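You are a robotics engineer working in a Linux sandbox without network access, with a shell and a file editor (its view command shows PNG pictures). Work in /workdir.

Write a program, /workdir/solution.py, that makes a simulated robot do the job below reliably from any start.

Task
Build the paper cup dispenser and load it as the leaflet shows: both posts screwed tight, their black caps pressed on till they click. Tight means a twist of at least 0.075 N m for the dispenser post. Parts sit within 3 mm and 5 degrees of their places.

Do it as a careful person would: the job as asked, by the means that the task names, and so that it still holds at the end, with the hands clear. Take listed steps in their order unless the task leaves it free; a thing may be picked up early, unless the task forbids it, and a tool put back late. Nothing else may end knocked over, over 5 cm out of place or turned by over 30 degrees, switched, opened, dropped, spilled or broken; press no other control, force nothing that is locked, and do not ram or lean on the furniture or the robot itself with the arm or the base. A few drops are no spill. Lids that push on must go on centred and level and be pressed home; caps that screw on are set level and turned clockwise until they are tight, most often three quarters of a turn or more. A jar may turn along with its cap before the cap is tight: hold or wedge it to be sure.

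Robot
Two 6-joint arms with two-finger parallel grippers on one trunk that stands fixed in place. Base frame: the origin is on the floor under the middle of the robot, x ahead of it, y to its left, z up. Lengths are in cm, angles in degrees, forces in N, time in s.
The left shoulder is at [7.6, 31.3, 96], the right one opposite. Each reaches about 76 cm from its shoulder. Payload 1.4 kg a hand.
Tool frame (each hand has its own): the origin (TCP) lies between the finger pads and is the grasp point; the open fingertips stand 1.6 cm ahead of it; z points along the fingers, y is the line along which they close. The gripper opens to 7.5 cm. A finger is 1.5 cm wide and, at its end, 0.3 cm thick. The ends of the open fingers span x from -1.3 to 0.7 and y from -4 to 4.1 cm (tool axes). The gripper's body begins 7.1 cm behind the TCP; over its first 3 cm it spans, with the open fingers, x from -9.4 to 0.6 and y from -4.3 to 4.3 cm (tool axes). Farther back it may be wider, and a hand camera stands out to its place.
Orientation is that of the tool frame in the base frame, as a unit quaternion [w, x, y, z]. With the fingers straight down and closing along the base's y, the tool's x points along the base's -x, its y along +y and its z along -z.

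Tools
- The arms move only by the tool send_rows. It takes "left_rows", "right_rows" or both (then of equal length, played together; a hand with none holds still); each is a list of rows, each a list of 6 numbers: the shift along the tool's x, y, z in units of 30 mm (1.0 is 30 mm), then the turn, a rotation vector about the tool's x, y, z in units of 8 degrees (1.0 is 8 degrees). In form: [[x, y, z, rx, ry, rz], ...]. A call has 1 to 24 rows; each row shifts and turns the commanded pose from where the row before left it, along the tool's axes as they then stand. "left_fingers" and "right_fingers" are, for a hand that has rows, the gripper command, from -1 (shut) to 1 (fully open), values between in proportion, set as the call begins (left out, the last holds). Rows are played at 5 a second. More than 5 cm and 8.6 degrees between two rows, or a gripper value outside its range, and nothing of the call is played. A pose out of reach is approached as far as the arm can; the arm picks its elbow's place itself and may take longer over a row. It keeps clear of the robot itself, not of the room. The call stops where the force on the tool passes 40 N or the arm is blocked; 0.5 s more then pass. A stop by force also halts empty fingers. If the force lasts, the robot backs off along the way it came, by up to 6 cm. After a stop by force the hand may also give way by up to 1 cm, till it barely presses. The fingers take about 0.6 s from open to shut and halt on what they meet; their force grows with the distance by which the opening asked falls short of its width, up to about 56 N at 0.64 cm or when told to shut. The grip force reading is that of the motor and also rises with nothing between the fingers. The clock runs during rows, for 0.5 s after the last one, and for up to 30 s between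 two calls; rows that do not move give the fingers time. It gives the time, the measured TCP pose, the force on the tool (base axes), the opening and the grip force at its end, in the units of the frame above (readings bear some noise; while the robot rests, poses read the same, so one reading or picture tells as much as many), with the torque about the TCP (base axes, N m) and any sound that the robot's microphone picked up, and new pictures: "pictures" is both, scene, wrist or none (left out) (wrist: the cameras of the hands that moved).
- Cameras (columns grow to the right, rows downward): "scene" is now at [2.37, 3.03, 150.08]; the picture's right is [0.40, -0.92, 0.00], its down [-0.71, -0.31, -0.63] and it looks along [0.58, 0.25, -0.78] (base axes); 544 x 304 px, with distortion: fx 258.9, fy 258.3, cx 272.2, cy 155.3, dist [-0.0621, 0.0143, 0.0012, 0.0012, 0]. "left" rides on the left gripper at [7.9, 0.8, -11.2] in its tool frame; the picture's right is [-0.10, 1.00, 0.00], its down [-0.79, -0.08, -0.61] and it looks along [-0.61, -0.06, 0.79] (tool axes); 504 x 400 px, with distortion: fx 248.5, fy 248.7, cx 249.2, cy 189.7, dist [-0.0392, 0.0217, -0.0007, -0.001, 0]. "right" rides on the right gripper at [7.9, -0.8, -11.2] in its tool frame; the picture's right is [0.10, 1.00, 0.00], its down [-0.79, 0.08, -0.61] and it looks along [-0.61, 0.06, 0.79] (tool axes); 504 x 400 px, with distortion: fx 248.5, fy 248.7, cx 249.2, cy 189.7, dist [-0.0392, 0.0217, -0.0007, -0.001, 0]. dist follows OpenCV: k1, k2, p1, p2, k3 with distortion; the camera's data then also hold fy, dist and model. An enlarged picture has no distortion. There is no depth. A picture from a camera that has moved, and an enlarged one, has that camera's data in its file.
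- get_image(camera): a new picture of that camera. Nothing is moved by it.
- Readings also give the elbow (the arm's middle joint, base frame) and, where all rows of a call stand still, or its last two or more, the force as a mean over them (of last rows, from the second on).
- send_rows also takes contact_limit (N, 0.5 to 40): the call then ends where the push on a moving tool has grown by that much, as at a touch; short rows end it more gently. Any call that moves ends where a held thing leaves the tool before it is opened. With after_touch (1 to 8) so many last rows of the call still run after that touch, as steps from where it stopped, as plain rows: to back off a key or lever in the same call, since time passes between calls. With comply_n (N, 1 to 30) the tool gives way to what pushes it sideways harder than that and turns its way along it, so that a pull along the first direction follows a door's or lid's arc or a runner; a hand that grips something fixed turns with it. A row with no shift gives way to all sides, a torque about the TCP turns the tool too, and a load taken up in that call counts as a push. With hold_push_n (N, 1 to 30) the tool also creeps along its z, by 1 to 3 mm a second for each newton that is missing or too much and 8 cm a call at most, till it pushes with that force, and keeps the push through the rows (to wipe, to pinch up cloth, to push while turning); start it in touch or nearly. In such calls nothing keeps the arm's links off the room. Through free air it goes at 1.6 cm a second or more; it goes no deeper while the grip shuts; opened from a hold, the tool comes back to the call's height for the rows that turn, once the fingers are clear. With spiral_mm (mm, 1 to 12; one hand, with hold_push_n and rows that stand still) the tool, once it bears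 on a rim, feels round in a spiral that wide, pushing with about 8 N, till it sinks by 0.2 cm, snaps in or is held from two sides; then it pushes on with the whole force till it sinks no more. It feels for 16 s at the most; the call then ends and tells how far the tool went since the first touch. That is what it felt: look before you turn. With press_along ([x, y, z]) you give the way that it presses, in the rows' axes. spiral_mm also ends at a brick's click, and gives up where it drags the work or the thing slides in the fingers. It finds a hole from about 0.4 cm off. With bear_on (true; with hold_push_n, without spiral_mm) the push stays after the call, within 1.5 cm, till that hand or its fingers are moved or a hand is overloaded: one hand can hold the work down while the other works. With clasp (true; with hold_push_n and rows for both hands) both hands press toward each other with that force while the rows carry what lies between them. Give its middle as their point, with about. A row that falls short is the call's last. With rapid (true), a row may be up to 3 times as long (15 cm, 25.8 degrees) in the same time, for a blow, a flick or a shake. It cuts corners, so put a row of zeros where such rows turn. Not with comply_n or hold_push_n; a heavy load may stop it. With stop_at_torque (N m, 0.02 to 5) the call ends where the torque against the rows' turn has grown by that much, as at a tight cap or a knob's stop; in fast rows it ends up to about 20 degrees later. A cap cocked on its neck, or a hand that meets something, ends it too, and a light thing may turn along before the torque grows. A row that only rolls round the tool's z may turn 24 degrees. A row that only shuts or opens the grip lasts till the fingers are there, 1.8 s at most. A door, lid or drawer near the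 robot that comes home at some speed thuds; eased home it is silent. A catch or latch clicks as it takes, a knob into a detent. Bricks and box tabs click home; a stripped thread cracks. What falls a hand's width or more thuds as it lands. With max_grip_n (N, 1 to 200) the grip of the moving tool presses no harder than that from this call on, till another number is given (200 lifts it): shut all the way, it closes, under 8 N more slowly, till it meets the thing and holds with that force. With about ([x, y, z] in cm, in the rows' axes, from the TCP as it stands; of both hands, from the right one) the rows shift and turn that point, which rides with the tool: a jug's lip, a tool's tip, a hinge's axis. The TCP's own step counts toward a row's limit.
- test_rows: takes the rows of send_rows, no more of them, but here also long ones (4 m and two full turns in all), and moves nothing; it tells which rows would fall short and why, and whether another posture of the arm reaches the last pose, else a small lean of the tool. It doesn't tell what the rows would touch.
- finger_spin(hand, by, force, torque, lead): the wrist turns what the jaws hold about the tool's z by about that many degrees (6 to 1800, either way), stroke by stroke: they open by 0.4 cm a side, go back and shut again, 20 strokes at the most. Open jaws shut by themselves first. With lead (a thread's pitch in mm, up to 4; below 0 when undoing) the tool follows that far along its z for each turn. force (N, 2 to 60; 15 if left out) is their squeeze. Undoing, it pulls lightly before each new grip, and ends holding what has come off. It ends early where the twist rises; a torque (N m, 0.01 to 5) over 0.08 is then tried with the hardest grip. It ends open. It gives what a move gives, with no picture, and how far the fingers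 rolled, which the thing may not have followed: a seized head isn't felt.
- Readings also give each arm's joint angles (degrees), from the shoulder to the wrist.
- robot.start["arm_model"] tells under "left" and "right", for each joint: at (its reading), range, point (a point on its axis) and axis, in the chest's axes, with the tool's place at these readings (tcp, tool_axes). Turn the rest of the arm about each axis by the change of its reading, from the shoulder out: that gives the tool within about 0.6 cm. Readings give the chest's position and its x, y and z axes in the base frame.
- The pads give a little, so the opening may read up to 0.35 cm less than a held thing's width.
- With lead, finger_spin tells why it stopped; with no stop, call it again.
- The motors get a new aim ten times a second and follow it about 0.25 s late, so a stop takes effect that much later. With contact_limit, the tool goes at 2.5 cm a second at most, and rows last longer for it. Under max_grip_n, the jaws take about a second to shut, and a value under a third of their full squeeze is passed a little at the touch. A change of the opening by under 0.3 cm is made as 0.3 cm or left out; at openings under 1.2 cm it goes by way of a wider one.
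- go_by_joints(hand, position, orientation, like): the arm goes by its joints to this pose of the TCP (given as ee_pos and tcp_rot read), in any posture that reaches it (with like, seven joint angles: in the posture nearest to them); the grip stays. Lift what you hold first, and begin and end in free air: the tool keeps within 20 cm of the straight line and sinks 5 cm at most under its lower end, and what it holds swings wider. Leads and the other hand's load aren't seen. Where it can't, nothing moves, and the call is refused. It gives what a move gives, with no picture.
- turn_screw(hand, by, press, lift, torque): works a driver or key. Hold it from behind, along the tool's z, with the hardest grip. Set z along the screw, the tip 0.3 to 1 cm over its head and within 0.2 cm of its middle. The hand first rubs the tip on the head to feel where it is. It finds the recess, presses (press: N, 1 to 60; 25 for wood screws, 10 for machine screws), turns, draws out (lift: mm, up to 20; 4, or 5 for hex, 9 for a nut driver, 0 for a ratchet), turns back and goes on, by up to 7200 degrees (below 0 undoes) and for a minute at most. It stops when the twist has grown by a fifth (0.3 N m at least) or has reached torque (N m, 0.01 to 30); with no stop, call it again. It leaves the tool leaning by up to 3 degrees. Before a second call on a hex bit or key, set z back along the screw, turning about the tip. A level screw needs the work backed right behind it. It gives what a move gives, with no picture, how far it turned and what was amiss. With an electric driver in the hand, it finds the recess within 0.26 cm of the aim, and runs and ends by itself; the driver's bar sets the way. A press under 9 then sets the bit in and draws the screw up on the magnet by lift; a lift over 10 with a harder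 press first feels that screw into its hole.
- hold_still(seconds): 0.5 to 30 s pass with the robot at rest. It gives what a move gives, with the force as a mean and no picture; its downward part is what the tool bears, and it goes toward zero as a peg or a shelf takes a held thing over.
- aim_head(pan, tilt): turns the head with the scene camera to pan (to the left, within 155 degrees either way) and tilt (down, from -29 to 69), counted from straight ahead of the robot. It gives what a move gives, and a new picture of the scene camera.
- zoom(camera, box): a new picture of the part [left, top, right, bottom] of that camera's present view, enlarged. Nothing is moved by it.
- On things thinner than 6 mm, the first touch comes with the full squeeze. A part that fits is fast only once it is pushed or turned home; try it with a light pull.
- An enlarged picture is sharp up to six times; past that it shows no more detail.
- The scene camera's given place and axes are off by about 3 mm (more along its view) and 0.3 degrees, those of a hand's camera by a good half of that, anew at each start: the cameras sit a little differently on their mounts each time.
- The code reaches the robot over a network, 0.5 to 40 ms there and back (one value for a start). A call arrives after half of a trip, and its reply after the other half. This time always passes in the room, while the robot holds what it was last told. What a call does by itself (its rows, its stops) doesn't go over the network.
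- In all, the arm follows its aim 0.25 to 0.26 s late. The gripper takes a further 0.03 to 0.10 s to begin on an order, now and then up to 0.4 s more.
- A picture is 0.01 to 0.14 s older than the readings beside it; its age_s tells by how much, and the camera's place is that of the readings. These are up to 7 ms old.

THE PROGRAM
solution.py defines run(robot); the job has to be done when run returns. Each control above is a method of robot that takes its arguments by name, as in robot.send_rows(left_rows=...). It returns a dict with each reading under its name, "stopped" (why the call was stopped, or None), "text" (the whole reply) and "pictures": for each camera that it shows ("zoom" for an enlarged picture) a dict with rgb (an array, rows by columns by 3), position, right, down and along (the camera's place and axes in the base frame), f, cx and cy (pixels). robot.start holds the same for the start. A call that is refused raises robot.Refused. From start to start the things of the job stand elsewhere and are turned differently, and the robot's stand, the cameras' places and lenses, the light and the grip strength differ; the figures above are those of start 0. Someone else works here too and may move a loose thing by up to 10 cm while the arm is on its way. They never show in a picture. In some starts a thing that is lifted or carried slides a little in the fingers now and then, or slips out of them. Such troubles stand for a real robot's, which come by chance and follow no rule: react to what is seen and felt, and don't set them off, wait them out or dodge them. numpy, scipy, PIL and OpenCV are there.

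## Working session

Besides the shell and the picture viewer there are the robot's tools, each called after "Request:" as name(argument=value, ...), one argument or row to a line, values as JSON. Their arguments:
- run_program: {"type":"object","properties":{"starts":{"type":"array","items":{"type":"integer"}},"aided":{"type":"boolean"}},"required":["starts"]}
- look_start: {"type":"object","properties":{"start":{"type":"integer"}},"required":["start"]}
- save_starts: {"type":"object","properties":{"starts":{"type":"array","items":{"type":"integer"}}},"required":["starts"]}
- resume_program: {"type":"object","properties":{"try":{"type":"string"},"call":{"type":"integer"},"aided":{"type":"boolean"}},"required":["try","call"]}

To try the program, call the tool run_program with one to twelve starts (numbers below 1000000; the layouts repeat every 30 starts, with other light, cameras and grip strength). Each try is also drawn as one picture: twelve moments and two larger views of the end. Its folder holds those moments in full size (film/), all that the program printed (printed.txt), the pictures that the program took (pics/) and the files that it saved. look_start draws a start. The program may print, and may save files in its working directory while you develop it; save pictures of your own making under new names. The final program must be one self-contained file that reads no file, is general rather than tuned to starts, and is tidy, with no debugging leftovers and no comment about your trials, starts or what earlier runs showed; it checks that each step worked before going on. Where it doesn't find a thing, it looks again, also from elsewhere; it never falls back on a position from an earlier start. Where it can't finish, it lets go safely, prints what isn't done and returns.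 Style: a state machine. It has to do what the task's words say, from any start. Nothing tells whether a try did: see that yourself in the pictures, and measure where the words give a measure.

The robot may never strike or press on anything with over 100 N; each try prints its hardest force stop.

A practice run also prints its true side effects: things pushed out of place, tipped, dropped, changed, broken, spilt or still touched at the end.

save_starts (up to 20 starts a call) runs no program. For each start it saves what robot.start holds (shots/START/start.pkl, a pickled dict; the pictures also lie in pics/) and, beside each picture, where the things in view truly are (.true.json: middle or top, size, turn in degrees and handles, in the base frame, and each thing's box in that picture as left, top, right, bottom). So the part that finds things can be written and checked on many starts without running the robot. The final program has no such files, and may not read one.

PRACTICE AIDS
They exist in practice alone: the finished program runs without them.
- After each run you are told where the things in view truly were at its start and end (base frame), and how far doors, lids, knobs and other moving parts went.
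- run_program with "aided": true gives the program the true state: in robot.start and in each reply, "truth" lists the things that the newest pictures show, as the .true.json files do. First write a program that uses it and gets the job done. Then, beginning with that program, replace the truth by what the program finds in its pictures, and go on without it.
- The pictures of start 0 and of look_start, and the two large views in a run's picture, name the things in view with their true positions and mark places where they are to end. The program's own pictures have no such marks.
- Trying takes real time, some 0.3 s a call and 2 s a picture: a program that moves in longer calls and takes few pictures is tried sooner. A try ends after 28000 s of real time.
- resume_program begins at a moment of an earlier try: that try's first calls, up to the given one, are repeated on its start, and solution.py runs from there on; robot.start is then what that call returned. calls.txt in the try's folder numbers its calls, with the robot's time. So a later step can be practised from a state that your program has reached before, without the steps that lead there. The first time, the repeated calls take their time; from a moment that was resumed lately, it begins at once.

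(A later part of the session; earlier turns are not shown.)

View /workdir/m0.png

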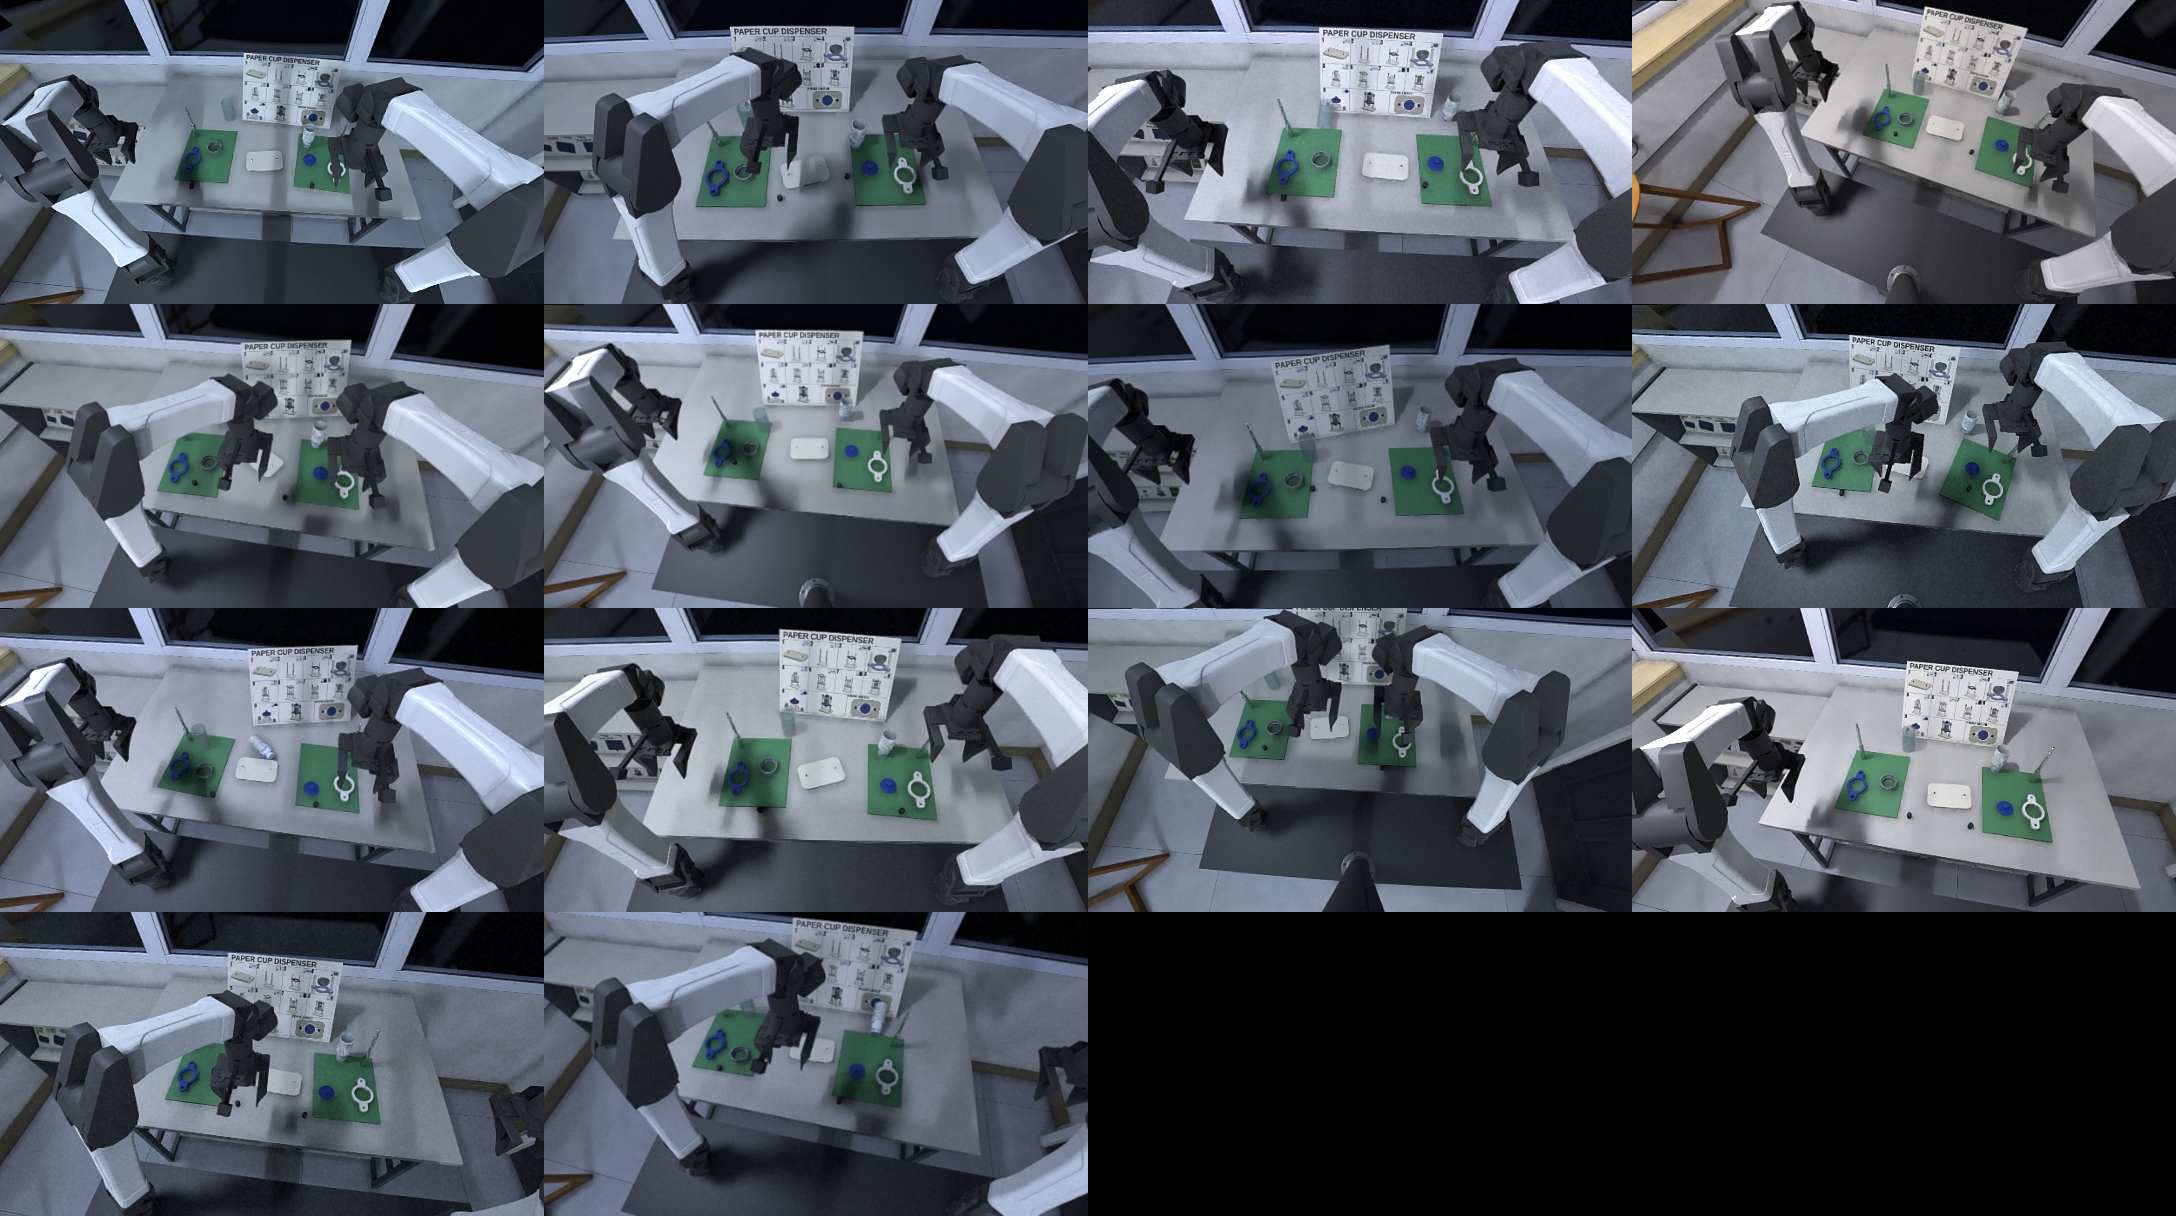

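```bash
cd /workdir; mkdir -p dev; cat > solution.py <<'E'
import numpy as np, os, sys, time, pickle
from scipy.spatial.transform import Rotation as Ro
def pose(r,h):
    q=r[h+'_tcp_rot']; return np.array(r[h+'_ee_pos']), Ro.from_quat([q[1],q[2],q[3],q[0]]).as_matrix()
def run(robot):
    print(os.getcwd(), os.path.exists('/workdir/dev'), sys.version)
    r=robot.start
    print(r.keys())
    def show(tag,r):
        print(tag, r['time_s'], r['left_ee_pos'], r['left_tcp_rot'], r['left_wrist_force'], r['left_joint angles'], r['stopped'])
    show('start',r)
    t=time.time()
    for i in range(3):
        r=robot.send_rows(left_rows=[[0,0,0,0,0,0]]); show('zero',r)
    print(r['text']); print({k:v for k,v in r.items() if k not in('text',)})
    r=robot.send_rows(left_rows=[[-1,0,0,0,0,0]]*3); show('x+9',r)
    for i in range(2):
        r=robot.send_rows(left_rows=[[0,0,0,0,0,0]]); show('zero',r)
    r=robot.send_rows(left_rows=[[0,-1,0,0,0,0]]*8); show('y-24',r)
    for i in range(2):
        r=robot.send_rows(left_rows=[[0,0,0,0,0,0]]); show('zero',r)
    for ax in range(3):
      for sg in (1,-1):
        for i in range(10):
            row=[0]*6; row[ax]=sg*1/30
            r=robot.send_rows(left_rows=[row]); show(f'{ax} {sg}mm',r)
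    print(time.time()-t)
    r=robot.test_rows(left_rows=[[-10,0,0,0,0,0]]); print(r)
    r=robot.hold_still(seconds=1); print(r['text'])
    r=robot.go_by_joints(hand='left',position=[35,30,98],orientation=[0,0,1,0]); print(r['text'])
    r=robot.aim_head(pan=0,tilt=55); print(r['text'], r.keys())
    t=time.time()
    r=robot.get_image(camera='left'); print(r['text'], r.keys(), time.time()-t)
    t=time.time()
    r=robot.zoom(camera='left',box=[0,0,504,400]); print(r['text'], r.keys(), time.time()-t, r['pictures']['zoom']['rgb'].shape)
    r=robot.zoom(camera='left',box=[150,100,350,260]); print(r, time.time()-t, r['pictures']['zoom']['rgb'].shape)
E
```

```text
(no output)
```

Request:
run_program(
  starts=[13],
  aided=true,
)

```text
start 13: the program ran to its end; ended at 57 s after 76 calls; force stops 0; side effects: none; picture: runs/004_start13/film.png
truly, at the start (base frame, cm): dispenser foot middle [49.5, 2.9, 74.1], turned -78.0 degrees; blue ring plate middle [44.3, 37.0, 75.0], turned 0.0 degrees; rubber collar middle [47.3, 26.0, 74.9], turned -90.0 degrees; clear dispenser tube middle [64.7, 34.3, 78.0], turned -90.0 degrees; white ring plate middle [44.3, -24.0, 75.0], turned 0.0 degrees; tasting cup stack middle [70.8, -15.1, 78.6], turned 122.0 degrees; dispenser lid middle [45.3, -15.5, 75.2], turned 104.0 degrees; dispenser post middle [57.8, 38.5, 83.1], turned -90.0 degrees; dispenser post middle [57.8, -25.5, 83.1], turned -90.0 degrees; post cap middle [42.4, 16.2, 74.0], turned -153.0 degrees; post cap middle [35.4, -12.0, 74.8], turned 56.0 degrees; first dispenser parts board middle [48.3, 31.5, 73.9], turned -90.0 degrees; second dispenser parts board middle [48.3, -18.5, 73.9], turned -90.0 degrees
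truly, at the end (base frame, cm): dispenser foot middle [49.5, 2.9, 74.1], turned -78.0 degrees; blue ring plate middle [44.3, 37.0, 75.0], turned 0.0 degrees; rubber collar middle [47.3, 26.0, 74.9], turned -90.0 degrees; clear dispenser tube middle [64.7, 34.3, 78.0], turned -90.0 degrees; white ring plate middle [44.3, -24.0, 75.0], turned 0.0 degrees; tasting cup stack middle [70.8, -15.1, 78.6], turned 122.0 degrees; dispenser lid middle [45.3, -15.5, 75.2], turned 104.0 degrees; dispenser post middle [57.8, 38.5, 83.1], turned -90.0 degrees; dispenser post middle [57.8, -25.5, 83.1], turned -90.0 degrees; post cap middle [42.4, 16.2, 74.0], turned -153.0 degrees; post cap middle [35.4, -12.0, 74.8], turned 56.0 degrees; first dispenser parts board middle [48.3, 31.5, 73.9], turned -90.0 degrees; second dispenser parts board middle [48.3, -18.5, 73.9], turned -90.0 degrees
aw': 0.0, 'tilt': 0, 'foot_top_z': [74.6, 75.4]}, {'name': 'tasting cup stack', 'centre': [70.8, -15.1, 78.6], 'size': [4.9, 4.9, 11.2], 'yaw': 122.0, 'tilt': 0, 'foot_top_z': [73.0, 84.2]}, {'name': 'dispenser lid', 'centre': [45.3, -15.5, 75.2], 'size': [5.5, 5.5, 2.8], 'yaw': 104.0, 'tilt': 0, 'foot_top_z': [73.8, 76.6]}, {'name': 'dispenser post', 'centre': [57.8, 38.5, 83.1], 'size': [1.8, 1.8, 18.6], 'yaw': -90.0, 'tilt': 0, 'foot_top_z': [73.8, 92.4]}, {'name': 'dispenser post', 'centre': [57.8, -25.5, 83.1], 'size': [1.8, 1.8, 18.6], 'yaw': -90.0, 'tilt': 0, 'foot_top_z': [73.8, 92.4]}, {'name': 'post cap', 'centre': [42.4, 16.2, 74.0], 'size': [1.7, 1.7, 2.0], 'yaw': -153.0, 'tilt': 0, 'foot_top_z': [73.0, 75.0]}, {'name': 'post cap', 'centre': [35.4, -12.0, 74.8], 'size': [1.7, 1.7, 2.0], 'yaw': 56.0, 'tilt': 0, 'foot_top_z': [73.8, 75.8]}, {'name': 'first dispenser parts board', 'centre':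 [48.3, 31.5, 73.9], 'size': [22.0, 27.0, 1.9], 'yaw': -90.0, 'tilt': 0, 'foot_top_z': [73.0, 74.9]}, {'name': 'second dispenser parts board', 'centre': [48.3, -18.5, 73.9], 'size': [22.0, 27.0, 1.9], 'yaw': -90.0, 'tilt': 0, 'foot_top_z': [73.0, 74.9]}], 'pictures': {'zoom': {'position': array([ 27.32,  30.69, 109.14]), 'right': array([0.0974, 0.9952, 0.0058]), 'down': array([ 0.7881, -0.0807,  0.6102]), 'along': array([ 0.6078, -0.0548, -0.7922]), 'f': 608.7, 'cx': 249.4, 'cy': 221.5, 'age_s': 0.077, 'rgb': array([[[ 73,  81,  91],
        [ 80,  85,  95],
        [ 81,  89,  96],
        ...,
        [140, 156, 165],
        [142, 155, 167],
        [141, 155, 166]],

       [[ 80,  89,  96],
        [ 79,  86,  95],
        [ 79,  88,  96],
        ...,
        [144, 159, 169],
        [143, 156, 168],
        [141, 154, 165]],

       [[ 80,  90,  97],
        [ 78,  86,  96],
        [ 80,  89,  97],
        ...,
        [147, 163, 172],
        [145, 159, 169],
        [141, 154, 165]],

       ...,

       [[ 29,  29,  34],
        [ 26,  28,  34],
        [ 26,  29,  33],
        ...,
        [ 32,  35,  39],
        [ 33,  36,  38],
        [ 32,  35,  39]],

       [[ 31,  35,  37],
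        [ 27,  31,  35],
        [ 27,  31,  34],
        ...,
        [ 32,  36,  39],
        [ 34,  36,  40],
        [ 32,  34,  39]],

       [[ 24,  31,  32],
        [ 25,  31,  34],
        [ 23,  28,  31],
        ...,
        [ 28,  31,  36],
        [ 33,  36,  42],
        [ 32,  36,  40]]], shape=(396, 504, 3), dtype=uint8)}}} 0.9697566032409668 (396, 504, 3)
```

```bash
cd /workdir; cut -c1-900 runs/004_start13/printed.txt | head -190
```

```text
/workdir/runs/004_start13 True 3.13.15 (main, Aug  5 2026, 12:25:43) [GCC 15.3.0]
dict_keys(['stopped', 'text', 'time_s', 'left_ee_pos', 'left_tcp_rot', 'left_wrist_force', 'left_torque', 'left_gripper_width', 'left_grasp_force', 'left_joint angles', 'left_elbow', 'right_ee_pos', 'right_tcp_rot', 'right_wrist_force', 'right_torque', 'right_gripper_width', 'right_grasp_force', 'right_joint angles', 'right_elbow', 'chest position', 'chest axes', 'head pan, tilt', 'truth', 'pictures', 'arm_model'])
start 0.0 [28.17, 43.34, 96.93] [-0.001, -0.003, 1.0, 0.006] [0.1, 0.7, -0.8] [-26.3, 5.4, 0.0, 101.4, 73.0, 90.7, -26.0] None
zero 0.8 [28.18, 43.34, 96.93] [-0.002, -0.002, 1.0, 0.006] [0.4, -1.1, 0.4] [-26.3, 5.4, 0.0, 101.4, 73.0, 90.7, -26.0] None
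zero 1.5 [28.18, 43.34, 96.93] [-0.002, -0.002, 1.0, 0.006] [-0.4, -0.7, -0.1] [-26.3, 5.4, 0.0, 101.4, 73.0, 90.7, -26.0] None
zero 2.2 [28.18, 43.34, 96.93] [-0.002, -0.002, 1.0, 0.006] [0.7, -0.1, 0.3] [-26.3, 5.4, 0.0, 101.4, 73.0, 90.7, -26.0] None
time_s: 2.2
left_ee_pos: [28.18, 43.34, 96.93]
left_tcp_rot: [-0.002, -0.002, 1.0, 0.006]
left_wrist_force: [0.7, -0.1, 0.3]
left_mean force: [-0.28, -0.11, 0.0]
left_torque: [-0.01, 0.0, -0.01]
left_gripper_width: 7.5
left_grasp_force: 0.1
left_joint angles: [-26.3, 5.4, 0.0, 101.4, 73.0, 90.7, -26.0]
left_elbow: [9.99, 32.0, 122.3]
right_ee_pos: [29.53, -15.62, 101.16]
right_tcp_rot: [0.0, 0.001, 1.0, 0.003]
right_wrist_force: [0.4, -0.6, -0.3]
right_mean force: [0.01, -0.17, -0.12]
right_torque: [0.03, 0.03, -0.03]
right_gripper_width: 7.5
right_grasp_force: 0.0
right_joint angles: [27.1, 9.4, 0.0, 87.2, 83.2, 89.7, 27.2]
right_elbow: [11.62, -27.09, 122.0]
left joints allow a turn about the tool's z of: [90.0, -150.0]
chest position: [-0.0, 0.01, 95.99]
chest axes: [[1.0, 0.0, 0.0], [0.0, 1.0, 0.0], [0.0, 0.0, 1.0]]
head pan, tilt: [6.6, 56.2]
{'stopped': None, 'time_s': 2.2, 'left_ee_pos': [28.18, 43.34, 96.93], 'left_tcp_rot': [-0.002, -0.002, 1.0, 0.006], 'left_wrist_force': [0.7, -0.1, 0.3], 'left_mean force': [-0.28, -0.11, 0.0], 'left_torque': [-0.01, 0.0, -0.01], 'left_gripper_width': 7.5, 'left_grasp_force': 0.1, 'left_joint angles': [-26.3, 5.4, 0.0, 101.4, 73.0, 90.7, -26.0], 'left_elbow': [9.99, 32.0, 122.3], 'right_ee_pos': [29.53, -15.62, 101.16], 'right_tcp_rot': [0.0, 0.001, 1.0, 0.003], 'right_wrist_force': [0.4, -0.6, -0.3], 'right_mean force': [0.01, -0.17, -0.12], 'right_torque': [0.03, 0.03, -0.03], 'right_gripper_width': 7.5, 'right_grasp_force': 0.0, 'right_joint angles': [27.1, 9.4, 0.0, 87.2, 83.2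, 89.7, 27.2], 'right_elbow': [11.62, -27.09, 122.0], "left joints allow a turn about the tool's z of": [90.0, -150.0], 'chest position': [-0.0, 0.01, 95.99], 'chest axes': [[1.0, 0.0, 0.0], [0.0, 1.0, 0.0], [0
x+9 3.4 [36.96, 43.52, 97.11] [0.001, -0.001, 1.0, 0.006] [-6.9, -2.0, -2.8] [-20.7, 23.4, 0.0, 78.2, 78.0, 90.6, -20.5] None
zero 4.1 [36.99, 43.54, 97.11] [0.002, -0.001, 1.0, 0.006] [-5.0, -0.6, -1.1] [-20.7, 23.5, 0.0, 78.2, 77.9, 90.6, -20.5] None
zero 4.8 [36.99, 43.54, 97.11] [0.002, -0.001, 1.0, 0.006] [-3.7, -1.3, -1.5] [-20.7, 23.5, 0.0, 78.2, 77.9, 90.6, -20.5] None
y-24 7.0 [37.17, 19.35, 96.69] [-0.001, 0.0, 1.0, 0.0] [-5.6, 2.6, -2.3] [16.6, 22.2, 0.0, 81.0, 77.0, 89.9, 16.7] None
zero 7.7 [37.18, 19.37, 96.7] [-0.001, 0.0, 1.0, 0.0] [-3.6, 1.2, -1.4] [16.6, 22.1, 0.0, 81.0, 77.0, 90.0, 16.6] None
zero 8.5 [37.19, 19.36, 96.7] [-0.001, 0.0, 1.0, 0.0] [-3.8, 1.4, -1.4] [16.6, 22.1, 0.0, 81.0, 77.0, 90.0, 16.6] None
0 1mm 9.2 [37.19, 19.35, 96.7] [0.0, 0.0, 1.0, 0.0] [-0.4, 1.6, 0.3] [16.7, 22.1, 0.0, 81.0, 76.9, 90.0, 16.7] None
0 1mm 9.9 [37.18, 19.33, 96.7] [0.0, -0.001, 1.0, 0.0] [1.3, 0.1, 0.7] [16.7, 22.1, 0.0, 81.0, 76.9, 90.0, 16.8] None
0 1mm 10.7 [37.12, 19.3, 96.66] [-0.001, -0.001, 1.0, 0.0] [2.3, -0.3, 1.5] [16.7, 22.1, 0.0, 81.1, 76.9, 90.0, 16.9] None
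0 1mm 11.4 [37.1, 19.29, 96.71] [-0.001, -0.001, 1.0, 0.0] [3.4, 0.0, 0.6] [16.8, 22.1, 0.0, 81.1, 76.9, 90.0, 16.9] None
0 1mm 12.2 [36.97, 19.23, 96.58] [-0.003, -0.001, 1.0, 0.001] [2.5, -0.1, 0.7] [16.9, 22.1, 0.0, 81.5, 76.9, 90.0, 17.1] None
0 1mm 12.9 [36.78, 19.29, 96.44] [-0.007, -0.002, 1.0, 0.003] [3.3, -0.3, 1.7] [16.9, 22.0, 0.0, 81.9, 76.9, 90.0, 17.1] None
0 1mm 13.7 [36.62, 19.32, 96.38] [-0.008, -0.002, 1.0, 0.003] [1.6, 0.2, 1.1] [17.0, 21.8, 0.0, 82.4, 76.8, 90.0, 17.1] None
0 1mm 14.4 [36.51, 19.33, 96.37] [-0.008, -0.002, 1.0, 0.003] [4.6, -1.3, 0.8] [17.0, 21.5, 0.0, 82.8, 76.7, 90.0, 17.2] None
0 1mm 15.1 [36.43, 19.34, 96.32] [-0.008, -0.002, 1.0, 0.003] [4.0, -0.5, 1.1] [17.0, 21.3, 0.0, 83.1, 76.5, 90.0, 17.2] None
0 1mm 15.9 [36.26, 19.4, 96.33] [-0.008, -0.002, 1.0, 0.003] [3.1, -0.2, 0.6] [17.0, 20.9, 0.0, 83.7, 76.3, 90.0, 17.2] None
0 -1mm 16.6 [36.25, 19.4, 96.34] [-0.008, -0.002, 1.0, 0.003] [-0.2, 0.5, -0.4] [17.0, 20.9, 0.0, 83.7, 76.4, 90.0, 17.2] None
0 -1mm 17.4 [36.26, 19.42, 96.34] [-0.008, -0.002, 1.0, 0.003] [-0.9, 1.2, -2.4] [17.0, 20.9, 0.0, 83.7, 76.4, 90.0, 17.2] None
0 -1mm 18.1 [36.36, 19.37, 96.45] [-0.006, -0.002, 1.0, 0.002] [-2.1, 1.0, -2.0] [17.0, 20.9, 0.0, 83.4, 76.4, 90.0, 17.2] None
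0 -1mm 18.8 [36.5, 19.32, 96.58] [-0.003, -0.002, 1.0, 0.001] [-3.1, 0.2, -0.8] [17.0, 21.0, 0.0, 83.0, 76.5, 90.0, 17.2] None
0 -1mm 19.6 [36.63, 19.26, 96.73] [-0.001, -0.002, 1.0, 0.001] [-0.6, 0.7, 0.1] [17.0, 21.0, 0.0, 82.5, 76.6, 90.0, 17.2] None
0 -1mm 20.3 [36.65, 19.3, 96.73] [-0.001, -0.002, 1.0, 0.001] [-3.2, 1.3, -0.3] [16.9, 21.0, 0.0, 82.4, 76.7, 90.0, 17.2] None
0 -1mm 21.1 [36.77, 19.27, 96.73] [-0.001, -0.002, 1.0, 0.001] [-3.2, 0.0, 0.1] [17.0, 21.3, 0.0, 82.1, 76.7, 90.0, 17.2] None
0 -1mm 21.8 [36.86, 19.28, 96.72] [-0.001, -0.003, 1.0, 0.001] [-3.8, 0.9, -1.2] [16.9, 21.5, 0.0, 81.8, 76.8, 90.0, 17.2] None
0 -1mm 22.5 [36.98, 19.26, 96.7] [-0.001, -0.003, 1.0, 0.001] [-3.0, 1.1, -1.7] [16.9, 21.8, 0.0, 81.5, 76.9, 90.0, 17.2] None
0 -1mm 23.3 [37.13, 19.22, 96.7] [-0.001, -0.003, 1.0, 0.001] [-4.2, 0.8, -0.2] [16.9, 22.1, 0.0, 81.1, 77.0, 90.0, 17.2] None
1 1mm 24.0 [37.15, 19.25, 96.7] [-0.001, -0.004, 1.0, 0.001] [-3.5, 0.1, -0.6] [16.8, 22.1, 0.0, 81.1, 77.0, 90.0, 17.2] None
1 1mm 24.8 [37.11, 19.31, 96.73] [-0.001, -0.004, 1.0, 0.001] [-3.0, 0.6, -1.9] [16.7, 22.1, 0.0, 81.1, 77.0, 90.1, 17.1] None
1 1mm 25.5 [37.14, 19.36, 96.71] [-0.001, -0.004, 1.0, 0.001] [-1.2, -0.4, 1.2] [16.6, 22.0, 0.0, 81.1, 76.9, 90.1, 17.0] None
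1 1mm 26.2 [37.12, 19.46, 96.73] [-0.002, -0.004, 1.0, 0.001] [0.6, -1.1, -0.3] [16.5, 22.0, 0.0, 81.1, 77.1, 90.1, 16.9] None
1 1mm 27.0 [37.15, 19.5, 96.72] [-0.001, -0.004, 1.0, 0.001] [0.7, -1.0, 1.1] [16.4, 22.0, 0.0, 81.1, 77.0, 90.1, 16.8] None
1 1mm 27.7 [37.18, 19.6, 96.71] [-0.002, -0.004, 1.0, 0.001] [1.2, -0.5, 0.8] [16.3, 22.0, 0.0, 81.1, 77.0, 90.1, 16.7] None
1 1mm 28.4 [37.19, 19.71, 96.71] [-0.002, -0.004, 1.0, 0.001] [-0.4, -1.9, 0.9] [16.1, 22.0, 0.0, 81.1, 77.0, 90.1, 16.5] None
1 1mm 29.2 [37.23, 19.82, 96.7] [-0.002, -0.004, 1.0, 0.001] [1.1, -1.6, 0.6] [15.9, 22.0, 0.0, 81.1, 77.0, 90.1, 16.3] None
1 1mm 29.9 [37.26, 19.9, 96.7] [-0.002, -0.004, 1.0, 0.001] [0.7, -0.6, 0.4] [15.8, 22.0, 0.0, 81.1, 77.0, 90.1, 16.1] None
1 1mm 30.7 [37.27, 19.97, 96.71] [-0.002, -0.004, 1.0, 0.001] [-0.2, -1.9, 0.3] [15.7, 22.0, 0.0, 81.1, 77.0, 90.1, 16.1] None
1 -1mm 31.4 [37.27, 19.97, 96.71] [-0.002, -0.004, 1.0, 0.001] [0.2, -1.1, 0.5] [15.7, 22.0, 0.0, 81.1, 77.0, 90.1, 16.1] None
1 -1mm 32.1 [37.26, 19.95, 96.71] [-0.002, -0.003, 1.0, 0.001] [-0.9, -0.3, -0.1] [15.7, 22.1, 0.0, 81.1, 77.0, 90.1, 16.1] None
1 -1mm 32.9 [37.26, 19.89, 96.73] [-0.002, -0.002, 1.0, 0.001] [-0.1, 0.2, 0.1] [15.8, 22.0, 0.0, 81.1, 77.0, 90.1, 16.1] None
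1 -1mm 33.6 [37.24, 19.85, 96.73] [-0.002, -0.002, 1.0, 0.001] [0.1, 0.0, 0.5] [15.9, 22.0, 0.0, 81.1, 77.0, 90.1, 16.1] None
1 -1mm 34.4 [37.22, 19.81, 96.71] [-0.002, -0.002, 1.0, 0.001] [-1.0, 0.3, -0.2] [16.0, 22.0, 0.0, 81.1, 77.0, 90.1, 16.2] None
1 -1mm 35.1 [37.22, 19.81, 96.71] [-0.002, -0.002, 1.0, 0.001] [-0.2, 0.5, 0.4] [16.0, 22.0, 0.0, 81.1, 77.0, 90.1, 16.2] None
1 -1mm 35.9 [37.21, 19.74, 96.71] [-0.002, -0.001, 1.0, 0.001] [-2.7, 0.4, -0.6] [16.1, 22.1, 0.0, 81.1, 77.1, 90.1, 16.3] None
1 -1mm 36.6 [37.15, 19.62, 96.75] [-0.002, -0.001, 1.0, 0.001] [-2.8, 1.7, -1.2] [16.3, 22.1, 0.0, 81.1, 77.1, 90.1, 16.4] None
1 -1mm 37.3 [37.21, 19.54, 96.74] [-0.002, -0.001, 1.0, 0.001] [-5.2, 4.1, -2.3] [16.4, 22.2, 0.0, 80.9, 77.1, 90.1, 16.5] None
1 -1mm 38.1 [37.19, 19.38, 96.72] [-0.001, -0.001, 1.0, 0.001] [-2.2, 2.0, -0.8] [16.6, 22.2, 0.0, 80.9, 77.1, 90.1, 16.7] None
2 1mm 38.8 [37.2, 19.38, 96.72] [-0.001, -0.001, 1.0, 0.001] [-1.5, 1.2, 0.0] [16.6, 22.2, 0.0, 80.9, 77.1, 90.1, 16.7] None
2 1mm 39.5 [37.24, 19.36, 96.7] [0.0, -0.001, 1.0, 0.001] [-0.1, 0.9, 0.9] [16.6, 22.2, 0.0, 80.9, 77.0, 90.1, 16.7] None
2 1mm 40.3 [37.3, 19.37, 96.68] [0.001, -0.001, 1.0, 0.0] [-0.5, 0.9, 0.9] [16.6, 22.2, 0.0, 80.9, 76.8, 90.1, 16.7] None
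2 1mm 41.0 [37.29, 19.37, 96.68] [0.001, -0.001, 1.0, 0.0] [0.0, 1.1, 0.3] [16.6, 22.2, 0.0, 80.9, 76.8, 90.1, 16.7] None
2 1mm 41.8 [37.28, 19.33, 96.48] [0.001, -0.001, 1.0, 0.001] [0.0, 0.0, 1.4] [16.6, 22.2, 0.0, 81.5, 76.2, 90.1, 16.8] None
2 1mm 42.5 [37.29, 19.28, 96.38] [0.001, -0.002, 1.0, 0.0] [2.2, 0.9, 1.8] [16.7, 22.2, 0.0, 81.7, 76.0, 90.1, 16.9] None
2 1mm 43.2 [37.33, 19.29, 96.36] [0.002, -0.002, 1.0, 0.0] [1.0, -0.1, 1.9] [16.7, 22.2, 0.0, 81.7, 75.9, 90.1, 16.9] None
2 1mm 44.0 [37.24, 19.32, 96.16] [0.0, -0.002, 1.0, 0.001] [-1.7, 0.1, 0.5] [16.7, 22.2, 0.0, 82.2, 75.6, 90.1, 16.9] None
2 1mm 44.7 [37.26, 19.33, 96.08] [0.001, -0.002, 1.0, 0.001] [-0.1, -0.6, 0.7] [16.7, 22.2, 0.0, 82.3, 75.4, 90.1, 16.9] None
2 1mm 45.5 [37.28, 19.27, 96.02] [0.002, -0.002, 1.0, 0.0] [0.7, -0.5, 2.2] [16.7, 22.2, 0.0, 82.4, 75.2, 90.1, 16.9] None
2 -1mm 46.2 [37.28, 19.28, 96.03] [0.002, -0.002, 1.0, 0.0] [0.9, -0.9, 1.8] [16.7, 22.2, 0.0, 82.4, 75.2, 90.1, 16.9] None
2 -1mm 47.0 [37.25, 19.3, 96.05] [0.001, -0.002, 1.0, 0.001] [-1.7, 0.8, -1.0] [16.7, 22.2, 0.0, 82.4, 75.3, 90.1, 16.9] None
2 -1mm 47.7 [37.22, 19.32, 96.06] [0.0, -0.002, 1.0, 0.001] [-2.3, 1.4, -0.7] [16.7, 22.2, 0.0, 82.4, 75.5, 90.1, 16.9] None
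2 -1mm 48.4 [37.19, 19.31, 96.12] [-0.001, -0.002, 1.0, 0.001] [-3.6, 1.6, -1.0] [16.7, 22.2, 0.0, 82.2, 75.7, 90.1, 16.9] None
2 -1mm 49.2 [37.16, 19.35, 96.14] [-0.002, -0.002, 1.0, 0.002] [-2.2, 0.8, -2.3] [16.7, 22.2, 0.0, 82.2, 75.8, 90.1, 16.9] None
2 -1mm 49.9 [37.12, 19.32, 96.23] [-0.003, -0.002, 1.0, 0.002] [-3.6, 1.2, -0.9] [16.7, 22.2, 0.0, 82.0, 76.1, 90.1, 16.9] None
2 -1mm 50.6 [37.21, 19.34, 96.39] [-0.001, -0.002, 1.0, 0.001] [-2.7, 0.7, -1.9] [16.7, 22.2, 0.0, 81.6, 76.3, 90.1, 16.9] None
2 -1mm 51.4 [37.17, 19.35, 96.41] [-0.002, -0.002, 1.0, 0.002] [-3.5, 1.4, -1.9] [16.7, 22.2, 0.0, 81.5, 76.4, 90.1, 16.9] None
2 -1mm 52.1 [37.19, 19.37, 96.61] [-0.002, -0.002, 1.0, 0.002] [-4.9, 1.0, -1.9] [16.7, 22.3, 0.0, 81.1, 76.9, 90.1, 16.9] None
2 -1mm 52.9 [37.14, 19.34, 96.63] [-0.002, -0.002, 1.0, 0.002] [-2.3, 1.1, -2.3] [16.7, 22.2, 0.0, 81.1, 77.0, 90.1, 16.9] None
48.02235007286072
{'stopped': None, 'text': 'left hand would fall short: row 1 (row 1: joint 4 at its end (1 is at the shoulder); short by 22.6 cm and 0.0 degrees; no clear posture reaches the last pose from here)', 'left hand would fall short': 'row 1 (row 1: joint 4 at its end (1 is at the shoulder); short by 22.6 cm and 0.0 degrees; no clear posture reaches the last pose from here)', 'truth': [{'name': 'dispenser foot', 'centre': [49.5, 2.9, 74.1], 'size': [15.2, 9.6, 2.3], 'yaw': -78.0, 'tilt': 0, 'foot_top_z': [73.0, 75.3]}, {'name': 'blue ring plate', 'centre': [44.3, 37.0, 75.0], 'size': [13.0, 7.2, 0.8], 'yaw': 0.0, 'tilt': 0, 'foot_top_z': [74.6, 75.4]}, {'name': 'rubber collar', 'centre': [47.3, 26.0, 74.9], 'size': [6.1, 6.1, 2.2], 'yaw': -90.0, 'tilt': 0, 'foot_top_z': [73.8, 76.0]}, {'name': 'clear dispenser tube', 'centre': [64.7, 34.3, 78.0], 'size': [5.5, 5.5, 10.0], 'yaw': -90.0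, 'tilt': 
time_s: 54.4
left_ee_pos: [37.15, 19.33, 96.63]
left_tcp_rot: [-0.002, -0.002, 1.0, 0.002]
left_wrist_force: [-2.6, 1.0, -1.6]
left_mean force: [-2.92, 1.57, -1.78]
left_torque: [-0.04, -0.03, -0.02]
left_gripper_width: 7.5
left_grasp_force: 0.0
left_joint angles: [16.7, 22.2, 0.0, 81.0, 77.0, 90.1, 16.9]
left_elbow: [17.49, 26.51, 120.41]
right_ee_pos: [29.53, -15.62, 101.16]
right_tcp_rot: [0.0, 0.0, 1.0, 0.003]
right_wrist_force: [-0.6, -0.7, -0.3]
right_mean force: [-0.09, -0.11, -0.04]
right_torque: [-0.04, -0.03, 0.0]
right_gripper_width: 7.5
right_grasp_force: 0.0
right_joint angles: [27.1, 9.4, 0.0, 87.2, 83.2, 89.7, 27.2]
right_elbow: [11.62, -27.09, 122.0]
chest position: [-0.0, 0.01, 95.99]
chest axes: [[1.0, 0.0, 0.0], [0.0, 1.0, 0.0], [0.0, 0.0, 1.0]]
head pan, tilt: [6.6, 56.2]
time_s: 55.4
left_ee_pos: [35.36, 29.99, 97.91]
left_tcp_rot: [0.002, 0.0, 1.0, 0.003]
left_wrist_force: [2.5, -1.0, 1.9]
left_torque: [0.02, -0.02, 0.07]
left_gripper_width: 7.5
left_grasp_force: 0.1
left_joint angles: [0.2, 14.1, 0.0, 88.8, 76.8, 90.3, 0.2]
left_elbow: [14.52, 30.0, 121.59]
right_ee_pos: [29.51, -15.59, 101.16]
right_tcp_rot: [0.0, 0.0, 1.0, 0.003]
right_wrist_force: [-1.6, -1.2, -0.5]
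right_torque: [-0.02, 0.01, 0.0]
right_gripper_width: 7.5
right_grasp_force: 0.2
right_joint angles: [27.2, 9.4, 0.0, 87.2, 83.2, 89.7, 27.2]
right_elbow: [11.62, -27.09, 122.0]
chest position: [-0.0, 0.01, 95.99]
chest axes: [[1.0, 0.0, 0.0], [0.0, 1.0, 0.0], [0.0, 0.0, 1.0]]
head pan, tilt: [6.6, 56.2]
time_s: 56.5
left_ee_pos: [35.26, 30.0, 97.84]
left_tcp_rot: [0.0, -0.001, 1.0, 0.004]
left_wrist_force: [2.7, 0.4, 1.4]
left_torque: [0.01, -0.04, 0.03]
left_gripper_width: 7.5
left_grasp_force: 0.2
left_joint angles: [0.2, 14.1, 0.0, 89.0, 76.9, 90.4, 0.2]
left_elbow: [14.39, 30.0, 121.6]
right_ee_pos: [29.53, -15.62, 101.16]
right_tcp_rot: [0.0, 0.0, 1.0, 0.003]
right_wrist_force: [0.2, -0.7, -0.8]
right_torque: [-0.02, -0.02, 0.01]
right_gripper_width: 7.5
right_grasp_force: 0.1
right_joint angles: [27.1, 9.4, 0.0, 87.2, 83.2, 89.7, 27.2]
right_elbow: [11.62, -27.09, 122.0]
chest position: [-0.0, 0.01, 95.99]
chest axes: [[1.0, 0.0, 0.0], [0.0, 1.0, 0.0], [0.0, 0.0, 1.0]]
head pan, tilt: [-0.1, 54.9] dict_keys(['stopped', 'text', 'time_s', 'left_ee_pos', 'left_tcp_rot', 'left_wrist_force', 'left_torque', 'left_gripper_width', 'left_grasp_force', 'left_joint angles', 'left_elbow', 'right_ee_pos', 'right_tcp_rot', 'right_wrist_force', 'right_torque', 'right_gripper_width', 'right_grasp_force', 'right_joint angles', 'right_elbow', 'chest position', 'chest axes', 'head pan, tilt', 'truth', 'pictures'])
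taken dict_keys(['stopped', 'text', 'taken', 'truth', 'pictures']) 0.5411074161529541
0.97 times; it has an f, cx and cy of its own dict_keys(['stopped', 'text', '0.97 times; it has an f, cx and cy of its own', 'truth', 'pictures']) 0.5058696269989014 (396, 504, 3)
{'stopped': None, 'text': '2.45 times; it has an f, cx and cy of its own', '2.45 times; it has an f, cx and cy of its own': '', 'truth': [{'name': 'dispenser foot', 'centre': [49.5, 2.9, 74.1], 'size': [15.2, 9.6, 2.3], 'yaw': -78.0, 'tilt': 0, 'foot_top_z': [73.0, 75.3]}, {'name': 'blue ring plate', 'centre': [44.3, 37.0, 75.0], 'size': [13.0, 7.2, 0.8], 'yaw': 0.0, 'tilt': 0, 'foot_top_z': [74.6, 75.4]}, {'name': 'rubber collar', 'centre': [47.3, 26.0, 74.9], 'size': [6.1, 6.1, 2.2], 'yaw': -90.0, 'tilt': 0, 'foot_top_z': [73.8, 76.0]}, {'name': 'clear dispenser tube', 'centre': [64.7, 34.3, 78.0], 'size': [5.5, 5.5, 10.0], 'yaw': -90.0, 'tilt': 0, 'foot_top_z': [73.0, 83.0]}, {'name': 'white ring plate', 'centre': [44.3, -24.0, 75.0], 'size': [13.0, 7.2, 0.8], 'yaw': 0.0, 'tilt': 0, 'foot_top_z': [74.6, 75.4]}, {'name': 'tasting cup stack', 'centre': [70.8, -15.1, 78.6], 'size': [4.9,
        [ 80,  85,  95],
        [ 81,  89,  96],
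        ...,
        [140, 156, 165],
        [142, 155, 167],
        [141, 155, 166]],

       [[ 80,  89,  96],
        [ 79,  86,  95],
        [ 79,  88,  96],
        ...,
        [144, 159, 169],
        [143, 156, 168],
        [141, 154, 165]],

       [[ 80,  90,  97],
        [ 78,  86,  96],
        [ 80,  89,  97],
        ...,
        [147, 163, 172],
        [145, 159, 169],
        [141, 154, 165]],

       ...,

       [[ 29,  29,  34],
        [ 26,  28,  34],
```

```bash
cd /workdir; python3 - <<'E'
import pickle, numpy as np
from scipy.spatial.transform import Rotation as Ro
np.set_printoptions(precision=3,suppress=True)
for s in (0,5):
  d=pickle.load(open(f'shots/{s}/start.pkl','rb'))
  for h in ('left','right'):
    m=d['arm_model'][h]
    q=np.array([0,0,0,90,90,90,0.])
    T=np.eye(4)
    print(h)
    for i in range(7):
        ax=np.array(m['axis'][i]);p=np.array(m['point'][i])
        print(i,T[:3,:3]@p+T[:3,3],T[:3,:3]@ax)
        if i==2: continue
        R=Ro.from_rotvec(ax/np.linalg.norm(ax)*np.radians(q[i]-m['at'][i])).as_matrix()
        A=np.eye(4);A[:3,:3]=R;A[:3,3]=p-R@p
        T=T@A
    print(T[:3,:3]@m['tcp']+T[:3,3], (T[:3,:3]@np.array(m['tool_axes']).T).T)
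E
python3 - <<'E'
import pickle, numpy as np
from scipy.spatial.transform import Rotation as Ro
np.set_printoptions(precision=3,suppress=True)
for s in range(6):
  d=pickle.load(open(f'/workdir/shots/{s}/start.pkl','rb'))
  for h in ('left','right'):
    q=d[h+'_tcp_rot'];R=Ro.from_quat([q[1],q[2],q[3],q[0]]).as_matrix();p=d['pictures'][h]
    print(h,R.T@(p['position']-d[h+'_ee_pos']),R.T@p['right'],R.T@p['along'],p['f'],p['fy'],p['cx'],p['cy'],p['dist'])
  p=d['pictures']['scene']; print({k:v for k,v in p.items() if k!='rgb'})
E
```

```text
left
0 [ 6.   30.   -4.09] [ 0.  0. -1.]
1 [ 8.005 29.999  0.   ] [-0.  1.  0.]
2 [ 8.005 29.999  0.   ] [0. 0. 0.]
3 [ 7.998 29.992 26.402] [-0.  1. -0.]
4 [32.496 29.999 32.405] [-0.  1.  0.]
5 [36.446 30.001 25.002] [1. 0. 0.]
6 [32.499 30.004 21.475] [-0. -0.  1.]
[28.102 30.001  8.373] [[-1. -0. -0.]
 [-0.  1.  0.]
 [ 0.  0. -1.]]
right
0 [  6.   -30.    -4.09] [0. 0. 1.]
1 [  7.999 -29.993   0.   ] [-0.  1.  0.]
2 [  7.999 -29.993   0.   ] [0. 0. 0.]
3 [  8.    -29.995  26.397] [-0.  1. -0.]
4 [ 32.5   -29.998  32.399] [-0.  1. -0.]
5 [ 36.45  -30.003  25.002] [-1. -0. -0.]
6 [ 32.499 -30.001  21.469] [-0.  0. -1.]
[ 28.095 -30.003   8.377] [[-1. -0.  0.]
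 [-0.  1.  0.]
 [-0.  0. -1.]]
left
0 [ 6.   30.   -4.09] [ 0.  0. -1.]
1 [ 7.997 30.002  0.   ] [-0.  1.  0.]
2 [ 7.997 30.002  0.   ] [0. 0. 0.]
3 [ 7.995 29.994 26.399] [-0.  1.  0.]
4 [32.502 29.997 32.398] [-0.  1.  0.]
5 [36.451 29.999 24.996] [ 1. -0. -0.]
6 [32.502 30.    21.467] [0. 0. 1.]
[28.098 29.998  8.371] [[-1.  0.  0.]
 [ 0.  1. -0.]
 [-0. -0. -1.]]
right
0 [  6.   -30.    -4.09] [0. 0. 1.]
1 [  8.004 -29.999  -0.   ] [-0.  1.  0.]
2 [  8.004 -29.999  -0.   ] [0. 0. 0.]
3 [  7.996 -29.998  26.398] [-0.  1. -0.]
4 [ 32.498 -29.996  32.398] [-0.  1. -0.]
5 [ 36.453 -30.001  25.   ] [-1. -0. -0.]
6 [ 32.495 -29.998  21.468] [ 0.  0. -1.]
[ 28.096 -30.      8.37 ] [[-1. -0. -0.]
 [-0.  1.  0.]
 [ 0.  0. -1.]]
left [  7.871   0.796 -11.278] [-0.096  0.995 -0.   ] [-0.608 -0.058  0.792] 248.5 248.7 249.2 189.7 [-0.039  0.022 -0.001 -0.001  0.   ]
right [  7.894  -0.826 -11.292] [0.098 0.995 0.001] [-0.609  0.06   0.791] 248.5 248.7 249.2 189.7 [-0.039  0.022 -0.001 -0.001  0.   ]
{'position': array([  2.37,   3.03, 150.08]), 'right': array([ 0.399, -0.917,  0.   ]), 'down': array([-0.713, -0.31 , -0.629]), 'along': array([ 0.577,  0.251, -0.777]), 'f': 258.9, 'cx': 272.2, 'cy': 155.3, 'fy': 258.3, 'dist': array([-0.062,  0.014,  0.001,  0.001,  0.   ]), 'model': 'radial', 'age_s': 0.017}
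left [  7.864   0.786 -11.271] [-0.1    0.995  0.003] [-0.607 -0.063  0.793] 248.5 248.7 249.2 189.7 [-0.039  0.022 -0.001 -0.001  0.   ]
right [  7.992  -0.761 -11.308] [0.096 0.995 0.   ] [-0.607  0.059  0.793] 248.5 248.7 249.2 189.7 [-0.039  0.022 -0.001 -0.001  0.   ]
{'position': array([  2.67,   0.8 , 149.69]), 'right': array([ 0.109, -0.994,  0.   ]), 'down': array([-0.805, -0.088, -0.587]), 'along': array([ 0.584,  0.064, -0.809]), 'f': 205.7, 'cx': 272.2, 'cy': 155.3, 'fy': 205.1, 'dist': array([-0.062,  0.014,  0.001,  0.001,  0.   ]), 'model': 'radial', 'age_s': 0.027}
left [  7.894   0.731 -11.264] [-0.097  0.995 -0.003] [-0.609 -0.057  0.791] 248.5 248.7 249.2 189.7 [-0.039  0.022 -0.001 -0.001  0.   ]
right [  7.93   -0.717 -11.31 ] [ 0.098  0.995 -0.002] [-0.608  0.061  0.792] 248.5 248.7 249.2 189.7 [-0.039  0.022 -0.001 -0.001  0.   ]
{'position': array([  3.21,  -0.94, 150.46]), 'right': array([-0.119, -0.993,  0.   ]), 'down': array([-0.74 ,  0.089, -0.667]), 'along': array([ 0.662, -0.08 , -0.745]), 'f': 212.0, 'cx': 272.2, 'cy': 155.3, 'fy': 211.4, 'dist': array([-0.062,  0.014,  0.001,  0.001,  0.   ]), 'model': 'radial', 'age_s': 0.046}
left [  7.885   0.784 -11.279] [-0.098  0.995 -0.   ] [-0.61 -0.06  0.79] 248.5 248.7 249.2 189.7 [-0.039  0.022 -0.001 -0.001  0.   ]
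right [  7.94   -0.81  -11.297] [0.099 0.995 0.   ] [-0.61  0.06  0.79] 248.5 248.7 249.2 189.7 [-0.039  0.022 -0.001 -0.001  0.   ]
{'position': array([  2.54,   0.25, 149.48]), 'right': array([ 0.035, -0.999,  0.   ]), 'down': array([-0.825, -0.029, -0.564]), 'along': array([ 0.564,  0.02 , -0.826]), 'f': 235.3, 'cx': 272.2, 'cy': 155.3, 'fy': 234.7, 'dist': array([-0.062,  0.014,  0.001,  0.001,  0.   ]), 'model': 'radial', 'age_s': 0.027}
left [  7.877   0.809 -11.27 ] [-0.098  0.995 -0.   ] [-0.609 -0.06   0.791] 248.5 248.7 249.2 189.7 [-0.039  0.022 -0.001 -0.001  0.   ]
right [  7.907  -0.86  -11.323] [ 0.098  0.995 -0.002] [-0.609  0.061  0.791] 248.5 248.7 249.2 189.7 [-0.039  0.022 -0.001 -0.001  0.   ]
{'position': array([  3.28,   0.31, 150.49]), 'right': array([ 0.039, -0.999,  0.   ]), 'down': array([-0.742, -0.029, -0.67 ]), 'along': array([ 0.669,  0.026, -0.743]), 'f': 216.2, 'cx': 272.2, 'cy': 155.3, 'fy': 215.6, 'dist': array([-0.062,  0.014,  0.001,  0.001,  0.   ]), 'model': 'radial', 'age_s': 0.018}
left [  7.91    0.747 -11.28 ] [-0.095  0.996 -0.   ] [-0.609 -0.058  0.791] 248.5 248.7 249.2 189.7 [-0.039  0.022 -0.001 -0.001  0.   ]
right [  7.937  -0.724 -11.278] [0.099 0.995 0.001] [-0.608  0.06   0.791] 248.5 248.7 249.2 189.7 [-0.039  0.022 -0.001 -0.001  0.   ]
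{'position': array([  2.11,   0.22, 149.01]), 'right': array([ 0.032, -1.   ,  0.   ]), 'down': array([-0.861, -0.028, -0.507]), 'along': array([ 0.507,  0.016, -0.862]), 'f': 247.8, 'cx': 272.2, 'cy': 155.3, 'fy': 247.2, 'dist': array([-0.062,  0.014,  0.001,  0.001,  0.   ]), 'model': 'radial', 'age_s': 0.034}
```

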